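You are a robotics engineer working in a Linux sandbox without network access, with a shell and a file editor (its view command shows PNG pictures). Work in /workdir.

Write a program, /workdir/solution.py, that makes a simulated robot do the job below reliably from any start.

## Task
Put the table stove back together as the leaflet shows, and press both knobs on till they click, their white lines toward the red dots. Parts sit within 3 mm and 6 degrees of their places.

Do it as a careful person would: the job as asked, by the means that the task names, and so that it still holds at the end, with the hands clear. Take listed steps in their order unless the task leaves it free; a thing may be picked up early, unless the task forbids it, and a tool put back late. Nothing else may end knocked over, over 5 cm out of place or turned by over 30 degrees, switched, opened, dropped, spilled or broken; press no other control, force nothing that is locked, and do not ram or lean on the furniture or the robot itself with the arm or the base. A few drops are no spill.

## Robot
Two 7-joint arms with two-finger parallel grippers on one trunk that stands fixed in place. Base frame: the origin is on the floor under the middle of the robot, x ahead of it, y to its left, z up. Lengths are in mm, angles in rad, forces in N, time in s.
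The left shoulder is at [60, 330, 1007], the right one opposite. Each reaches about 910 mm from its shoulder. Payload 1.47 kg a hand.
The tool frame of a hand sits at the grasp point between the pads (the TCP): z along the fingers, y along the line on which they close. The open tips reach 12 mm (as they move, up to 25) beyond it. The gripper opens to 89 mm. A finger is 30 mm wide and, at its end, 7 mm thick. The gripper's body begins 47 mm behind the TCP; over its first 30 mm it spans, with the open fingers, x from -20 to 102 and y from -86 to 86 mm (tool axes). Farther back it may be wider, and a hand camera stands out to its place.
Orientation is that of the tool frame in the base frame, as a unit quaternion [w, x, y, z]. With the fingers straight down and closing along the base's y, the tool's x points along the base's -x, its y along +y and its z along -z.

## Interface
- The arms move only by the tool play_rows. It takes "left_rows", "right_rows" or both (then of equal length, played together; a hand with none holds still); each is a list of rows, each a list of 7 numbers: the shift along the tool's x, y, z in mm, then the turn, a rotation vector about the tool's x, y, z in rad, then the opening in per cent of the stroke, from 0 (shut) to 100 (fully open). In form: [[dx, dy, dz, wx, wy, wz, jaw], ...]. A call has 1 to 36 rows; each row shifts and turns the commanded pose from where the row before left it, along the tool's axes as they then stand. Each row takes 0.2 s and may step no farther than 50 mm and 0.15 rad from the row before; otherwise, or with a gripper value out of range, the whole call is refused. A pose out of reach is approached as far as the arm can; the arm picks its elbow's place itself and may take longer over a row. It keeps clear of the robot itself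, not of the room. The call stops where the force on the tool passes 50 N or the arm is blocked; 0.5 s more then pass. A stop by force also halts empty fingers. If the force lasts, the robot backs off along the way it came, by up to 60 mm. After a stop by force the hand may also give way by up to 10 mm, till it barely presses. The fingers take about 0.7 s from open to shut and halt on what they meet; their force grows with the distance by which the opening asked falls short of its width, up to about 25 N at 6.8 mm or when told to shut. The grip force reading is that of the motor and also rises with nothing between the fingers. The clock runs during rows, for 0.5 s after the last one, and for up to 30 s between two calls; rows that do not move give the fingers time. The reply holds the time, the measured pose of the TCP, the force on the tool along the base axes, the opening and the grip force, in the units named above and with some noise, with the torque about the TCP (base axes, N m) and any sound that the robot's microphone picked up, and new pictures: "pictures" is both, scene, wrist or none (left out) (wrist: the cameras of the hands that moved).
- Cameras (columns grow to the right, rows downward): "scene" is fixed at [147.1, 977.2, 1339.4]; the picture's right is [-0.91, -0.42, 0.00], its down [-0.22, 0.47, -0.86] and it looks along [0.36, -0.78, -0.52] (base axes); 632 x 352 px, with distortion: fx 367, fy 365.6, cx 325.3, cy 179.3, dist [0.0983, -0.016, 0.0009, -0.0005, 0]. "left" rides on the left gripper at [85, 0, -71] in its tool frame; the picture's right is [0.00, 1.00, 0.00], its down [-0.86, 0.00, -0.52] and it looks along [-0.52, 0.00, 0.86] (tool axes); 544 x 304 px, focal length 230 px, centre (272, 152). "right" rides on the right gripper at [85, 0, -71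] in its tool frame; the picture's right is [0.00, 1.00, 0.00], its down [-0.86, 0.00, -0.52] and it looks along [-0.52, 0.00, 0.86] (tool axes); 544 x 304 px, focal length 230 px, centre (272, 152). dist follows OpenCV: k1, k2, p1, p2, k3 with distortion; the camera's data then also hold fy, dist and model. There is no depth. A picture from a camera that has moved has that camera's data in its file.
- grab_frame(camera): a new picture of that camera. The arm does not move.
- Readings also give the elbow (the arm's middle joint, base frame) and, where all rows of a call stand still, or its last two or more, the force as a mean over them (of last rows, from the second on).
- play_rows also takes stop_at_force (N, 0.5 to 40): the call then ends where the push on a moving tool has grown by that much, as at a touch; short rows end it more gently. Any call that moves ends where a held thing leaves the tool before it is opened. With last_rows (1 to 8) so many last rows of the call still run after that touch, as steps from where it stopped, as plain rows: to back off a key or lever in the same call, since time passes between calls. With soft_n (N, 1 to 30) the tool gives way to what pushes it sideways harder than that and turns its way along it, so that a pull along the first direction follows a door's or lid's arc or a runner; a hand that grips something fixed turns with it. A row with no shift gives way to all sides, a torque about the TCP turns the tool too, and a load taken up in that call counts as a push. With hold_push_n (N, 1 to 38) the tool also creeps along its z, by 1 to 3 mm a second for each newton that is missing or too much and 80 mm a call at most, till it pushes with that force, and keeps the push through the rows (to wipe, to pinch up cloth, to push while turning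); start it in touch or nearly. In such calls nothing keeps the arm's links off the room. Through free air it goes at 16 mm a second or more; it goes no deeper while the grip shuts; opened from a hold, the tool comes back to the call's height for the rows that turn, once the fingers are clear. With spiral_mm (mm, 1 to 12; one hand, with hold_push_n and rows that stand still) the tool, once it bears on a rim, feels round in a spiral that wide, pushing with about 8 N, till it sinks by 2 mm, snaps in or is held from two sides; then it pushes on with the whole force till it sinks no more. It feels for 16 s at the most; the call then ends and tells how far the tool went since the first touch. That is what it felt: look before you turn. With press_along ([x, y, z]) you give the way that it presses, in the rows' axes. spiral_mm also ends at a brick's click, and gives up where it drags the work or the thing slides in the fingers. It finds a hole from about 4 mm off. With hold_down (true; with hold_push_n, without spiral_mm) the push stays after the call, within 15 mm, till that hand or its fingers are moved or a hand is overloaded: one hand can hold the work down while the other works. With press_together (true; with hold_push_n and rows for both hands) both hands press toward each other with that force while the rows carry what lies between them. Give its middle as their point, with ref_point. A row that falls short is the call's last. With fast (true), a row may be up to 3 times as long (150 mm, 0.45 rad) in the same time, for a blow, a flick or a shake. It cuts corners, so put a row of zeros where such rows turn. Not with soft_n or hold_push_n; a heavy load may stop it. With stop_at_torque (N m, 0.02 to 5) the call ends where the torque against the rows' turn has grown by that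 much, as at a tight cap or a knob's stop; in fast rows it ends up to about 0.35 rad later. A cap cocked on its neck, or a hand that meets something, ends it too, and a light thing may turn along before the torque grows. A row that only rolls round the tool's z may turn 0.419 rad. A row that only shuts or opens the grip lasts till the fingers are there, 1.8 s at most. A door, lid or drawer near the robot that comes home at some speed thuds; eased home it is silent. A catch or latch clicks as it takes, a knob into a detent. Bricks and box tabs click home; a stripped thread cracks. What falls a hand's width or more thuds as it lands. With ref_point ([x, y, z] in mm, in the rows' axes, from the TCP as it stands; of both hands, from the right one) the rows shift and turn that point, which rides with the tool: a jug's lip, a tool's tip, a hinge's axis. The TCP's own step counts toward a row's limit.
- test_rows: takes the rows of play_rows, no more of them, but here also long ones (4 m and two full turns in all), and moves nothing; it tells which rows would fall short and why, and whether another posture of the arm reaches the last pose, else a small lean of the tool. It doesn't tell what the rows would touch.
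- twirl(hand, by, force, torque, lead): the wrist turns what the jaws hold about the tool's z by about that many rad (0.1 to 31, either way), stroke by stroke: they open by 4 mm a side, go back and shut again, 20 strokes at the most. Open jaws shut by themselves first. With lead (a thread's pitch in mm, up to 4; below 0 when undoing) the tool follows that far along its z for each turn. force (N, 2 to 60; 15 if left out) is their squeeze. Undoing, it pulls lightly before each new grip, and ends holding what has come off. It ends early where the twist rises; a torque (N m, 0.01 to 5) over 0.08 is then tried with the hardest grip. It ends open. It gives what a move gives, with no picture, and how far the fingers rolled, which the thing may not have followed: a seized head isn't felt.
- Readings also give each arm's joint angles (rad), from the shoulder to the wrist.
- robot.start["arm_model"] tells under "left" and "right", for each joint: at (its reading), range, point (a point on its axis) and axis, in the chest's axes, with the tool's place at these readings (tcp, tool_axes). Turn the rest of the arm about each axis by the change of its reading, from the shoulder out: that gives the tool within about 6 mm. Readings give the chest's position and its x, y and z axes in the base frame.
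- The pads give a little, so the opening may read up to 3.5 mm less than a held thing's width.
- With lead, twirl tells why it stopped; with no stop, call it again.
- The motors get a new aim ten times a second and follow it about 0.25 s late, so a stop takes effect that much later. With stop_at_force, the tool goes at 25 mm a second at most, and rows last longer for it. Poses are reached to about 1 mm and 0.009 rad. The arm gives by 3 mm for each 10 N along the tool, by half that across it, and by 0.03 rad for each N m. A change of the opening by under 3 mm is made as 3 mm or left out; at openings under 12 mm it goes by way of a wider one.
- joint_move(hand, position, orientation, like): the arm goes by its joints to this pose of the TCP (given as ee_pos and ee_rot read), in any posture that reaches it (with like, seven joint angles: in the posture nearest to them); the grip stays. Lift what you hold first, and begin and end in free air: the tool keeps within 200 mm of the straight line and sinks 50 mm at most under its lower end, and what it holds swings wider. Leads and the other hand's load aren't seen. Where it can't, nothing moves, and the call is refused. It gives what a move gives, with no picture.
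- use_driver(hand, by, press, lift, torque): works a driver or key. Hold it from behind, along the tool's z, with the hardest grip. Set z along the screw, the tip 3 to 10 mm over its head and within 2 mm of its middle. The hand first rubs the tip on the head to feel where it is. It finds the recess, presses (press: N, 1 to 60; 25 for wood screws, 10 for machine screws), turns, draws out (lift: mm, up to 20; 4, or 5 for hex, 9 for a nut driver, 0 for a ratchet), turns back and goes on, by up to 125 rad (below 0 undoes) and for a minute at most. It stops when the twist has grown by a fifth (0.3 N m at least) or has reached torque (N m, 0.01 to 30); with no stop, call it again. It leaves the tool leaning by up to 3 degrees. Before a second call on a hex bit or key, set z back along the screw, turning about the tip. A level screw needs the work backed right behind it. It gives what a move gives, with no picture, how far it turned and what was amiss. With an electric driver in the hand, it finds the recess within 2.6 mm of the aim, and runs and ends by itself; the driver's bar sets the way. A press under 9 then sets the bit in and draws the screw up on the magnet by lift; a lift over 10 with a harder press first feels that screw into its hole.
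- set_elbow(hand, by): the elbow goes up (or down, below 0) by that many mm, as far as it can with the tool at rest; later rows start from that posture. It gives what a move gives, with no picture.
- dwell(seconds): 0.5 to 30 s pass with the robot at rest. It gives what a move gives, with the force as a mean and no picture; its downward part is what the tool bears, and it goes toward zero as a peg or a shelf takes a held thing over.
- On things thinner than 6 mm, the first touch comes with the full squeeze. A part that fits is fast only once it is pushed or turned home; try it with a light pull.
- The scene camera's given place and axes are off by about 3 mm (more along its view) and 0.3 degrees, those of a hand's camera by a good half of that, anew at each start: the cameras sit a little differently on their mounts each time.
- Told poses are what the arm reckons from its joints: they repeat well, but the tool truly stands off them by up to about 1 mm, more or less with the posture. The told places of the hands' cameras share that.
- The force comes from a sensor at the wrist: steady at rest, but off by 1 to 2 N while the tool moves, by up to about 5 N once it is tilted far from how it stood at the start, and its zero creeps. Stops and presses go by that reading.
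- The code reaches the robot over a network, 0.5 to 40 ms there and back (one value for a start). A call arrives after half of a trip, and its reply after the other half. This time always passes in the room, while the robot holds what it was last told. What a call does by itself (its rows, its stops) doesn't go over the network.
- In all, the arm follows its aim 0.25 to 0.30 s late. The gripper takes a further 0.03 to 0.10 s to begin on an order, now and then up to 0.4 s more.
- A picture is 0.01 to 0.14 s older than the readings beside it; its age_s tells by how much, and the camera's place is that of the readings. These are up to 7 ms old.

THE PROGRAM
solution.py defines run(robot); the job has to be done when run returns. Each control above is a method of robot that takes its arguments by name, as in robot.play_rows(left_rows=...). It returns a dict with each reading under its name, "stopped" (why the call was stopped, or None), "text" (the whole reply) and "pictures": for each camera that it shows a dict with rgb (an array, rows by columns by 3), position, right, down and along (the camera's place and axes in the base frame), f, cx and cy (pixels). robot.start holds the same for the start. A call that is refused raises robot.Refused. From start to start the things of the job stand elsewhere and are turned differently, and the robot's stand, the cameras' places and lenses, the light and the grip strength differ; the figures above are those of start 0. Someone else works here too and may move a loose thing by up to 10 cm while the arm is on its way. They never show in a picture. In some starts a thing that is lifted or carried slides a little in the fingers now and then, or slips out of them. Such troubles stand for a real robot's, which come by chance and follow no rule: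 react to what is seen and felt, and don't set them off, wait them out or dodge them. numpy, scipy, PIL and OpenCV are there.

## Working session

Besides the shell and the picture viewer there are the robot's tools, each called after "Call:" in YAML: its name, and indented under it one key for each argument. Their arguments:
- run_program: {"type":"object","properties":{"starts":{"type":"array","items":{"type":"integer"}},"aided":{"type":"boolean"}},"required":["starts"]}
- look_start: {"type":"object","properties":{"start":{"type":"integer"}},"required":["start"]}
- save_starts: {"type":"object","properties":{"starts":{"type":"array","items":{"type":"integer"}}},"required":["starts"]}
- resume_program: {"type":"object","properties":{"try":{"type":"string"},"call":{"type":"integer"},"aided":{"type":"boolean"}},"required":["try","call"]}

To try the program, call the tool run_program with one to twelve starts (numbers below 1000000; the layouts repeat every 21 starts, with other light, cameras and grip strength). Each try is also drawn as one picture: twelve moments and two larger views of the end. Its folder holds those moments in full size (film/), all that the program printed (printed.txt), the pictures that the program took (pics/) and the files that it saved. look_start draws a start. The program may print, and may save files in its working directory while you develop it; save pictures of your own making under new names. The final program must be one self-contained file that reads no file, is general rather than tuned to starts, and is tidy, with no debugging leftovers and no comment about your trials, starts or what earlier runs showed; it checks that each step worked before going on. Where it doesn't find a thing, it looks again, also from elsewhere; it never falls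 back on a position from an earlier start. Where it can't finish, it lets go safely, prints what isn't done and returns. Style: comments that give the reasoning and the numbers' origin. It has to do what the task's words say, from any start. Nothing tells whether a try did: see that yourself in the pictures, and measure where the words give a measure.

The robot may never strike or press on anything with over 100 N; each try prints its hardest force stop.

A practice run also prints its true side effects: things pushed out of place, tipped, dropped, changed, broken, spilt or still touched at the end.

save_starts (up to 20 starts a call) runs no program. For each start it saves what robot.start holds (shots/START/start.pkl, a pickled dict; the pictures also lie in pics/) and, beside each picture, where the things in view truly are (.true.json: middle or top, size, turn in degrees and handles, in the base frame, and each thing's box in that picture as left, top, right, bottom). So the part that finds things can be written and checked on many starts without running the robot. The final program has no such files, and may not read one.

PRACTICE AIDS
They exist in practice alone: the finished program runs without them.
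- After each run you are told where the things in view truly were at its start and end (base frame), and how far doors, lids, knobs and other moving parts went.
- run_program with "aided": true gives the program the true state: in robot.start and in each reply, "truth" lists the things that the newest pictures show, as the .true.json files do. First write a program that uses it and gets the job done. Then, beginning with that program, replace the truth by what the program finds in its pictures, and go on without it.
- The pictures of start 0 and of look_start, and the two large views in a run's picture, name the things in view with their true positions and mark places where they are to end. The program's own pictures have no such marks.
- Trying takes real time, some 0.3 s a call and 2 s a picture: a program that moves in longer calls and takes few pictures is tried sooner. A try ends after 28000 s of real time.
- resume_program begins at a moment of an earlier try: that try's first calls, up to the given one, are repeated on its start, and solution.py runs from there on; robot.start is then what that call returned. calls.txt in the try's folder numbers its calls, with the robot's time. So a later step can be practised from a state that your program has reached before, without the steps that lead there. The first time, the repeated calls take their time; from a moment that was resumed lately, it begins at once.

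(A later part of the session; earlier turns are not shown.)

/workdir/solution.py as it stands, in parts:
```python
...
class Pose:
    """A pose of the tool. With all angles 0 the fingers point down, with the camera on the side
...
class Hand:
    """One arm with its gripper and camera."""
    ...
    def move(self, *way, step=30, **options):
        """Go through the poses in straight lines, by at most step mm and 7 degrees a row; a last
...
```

```bash
cd /workdir; cp dev/main_040.py solution.py; cmp solution.py runs/041_start147/solution.py && cmp solution.py runs/040_start124/solution.py && echo "solution.py is the version that was tried"; python -m py_compile solution.py; grep -c slipped runs/04[01]_*/printed.txt | grep -v ":0"; cat runs/04[01]_*/printed.txt | sort | uniq -c
```

```text
solution.py is the version that was tried
runs/040_start124/printed.txt:1
runs/040_start125/printed.txt:1
runs/040_start127/printed.txt:2
runs/040_start134/printed.txt:2
runs/041_start139/printed.txt:1
runs/041_start144/printed.txt:3
runs/041_start145/printed.txt:2
      1 The drip dish on the right: it slipped out of the fingers.
      1 The knob on the right: it slipped out of the fingers.
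      1 The large burner cap on the left: it slipped out of the fingers.
      1 The large burner ring on the left: it slipped out of the fingers.
      2 The pan support on the right: it slipped out of the fingers.
      4 The small burner cap on the right: it slipped out of the fingers.
      2 The small burner cup on the right: it slipped out of the fingers.
     24 The stove is together, and both knobs have clicked.
```

```bash
cd /workdir; cat dev/main_040.py > solution.py; cat >> solution.py <<'E'

def run(robot):
    hand = Hand(robot, 'right')
    hand.move(Pose(np.array([600., -128, 1040]), 0, 31), pictures='both')
E
```

```text
(no output)
```

Call:
resume_program:
  try: "041_start146"
  call: 219

```text
start 146: the program ran to its end; ended at 480 s after 1 calls; force stops 0; side effects: none; picture: runs/045_start146/film.png
truly, at the start (base frame, mm): drip dish middle [541.0, 360.0, 746.0], turned 152.0 degrees; large burner cup middle [446.0, 196.0, 752.0], turned -92.0 degrees; large burner ring middle [468.0, 106.0, 748.0], turned -87.0 degrees; large burner cap middle [455.0, -86.0, 748.0], turned -96.0 degrees; pan support middle [803.0, 401.0, 769.0], turned -20.0 degrees; drip dish middle [568.0, -384.0, 746.0], turned -88.0 degrees; small burner cup middle [475.0, 6.0, 752.0], turned 90.0 degrees; small burner ring middle [437.0, -190.0, 748.0], turned 7.0 degrees; small burner cap middle [415.0, -7.0, 748.0], turned -116.0 degrees; pan support middle [790.0, -353.0, 769.0], turned 164.0 degrees; stove knob middle [414.0, 281.0, 752.0], turned -122.0 degrees; stove knob middle [432.0, -296.0, 752.0], turned -75.0 degrees; table stove middle [651.0, 0.0, 783.0], turned -90.0 degrees
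truly, at the end (base frame, mm): drip dish middle [663.0, 128.0, 818.0], turned 137.0 degrees; large burner cup middle [662.0, 127.0, 826.0], turned -90.0 degrees; large burner ring middle [661.0, 128.0, 840.0], turned 63.0 degrees; large burner cap middle [662.0, 128.0, 849.0], turned -81.0 degrees; pan support middle [663.0, 127.0, 841.0], turned -90.0 degrees; drip dish middle [662.0, -127.0, 818.0], turned -73.0 degrees; small burner cup middle [662.0, -128.0, 826.0], turned -61.0 degrees; small burner ring middle [662.0, -128.0, 840.0], turned 7.0 degrees; small burner cap middle [662.0, -127.0, 849.0], turned -146.0 degrees; pan support middle [661.0, -128.0, 841.0], turned 180.0 degrees; stove knob middle [560.0, 36.0, 826.0], turned -90.0 degrees; stove knob middle [560.0, -36.0, 826.0], turned -90.0 degrees; table stove middle [652.0, 0.0, 783.0], turned -90.0 degrees; leaflet middle [949.0, 68.0, 873.0], turned -88.0 degrees
```

```bash
cd /workdir; cp dev/main_040.py solution.py; cmp solution.py runs/041_start147/solution.py && echo "solution.py is the version that was tried"; tail -14 solution.py
```

```text
solution.py is the version that was tried
            self.put_back()
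        for hand in self.hands:
            self.park(hand)


def run(robot):
    job = Job(robot)
    try:
        job.assemble()
        print('The stove is together, and both knobs have clicked.')
    except (Trouble, robot.Refused) as trouble:
        print(f'Stopped: {trouble}. Not done:', ', '.join(s.name for s in STEPS if s not in job.done))
    finally:
        job.stand_clear()
```

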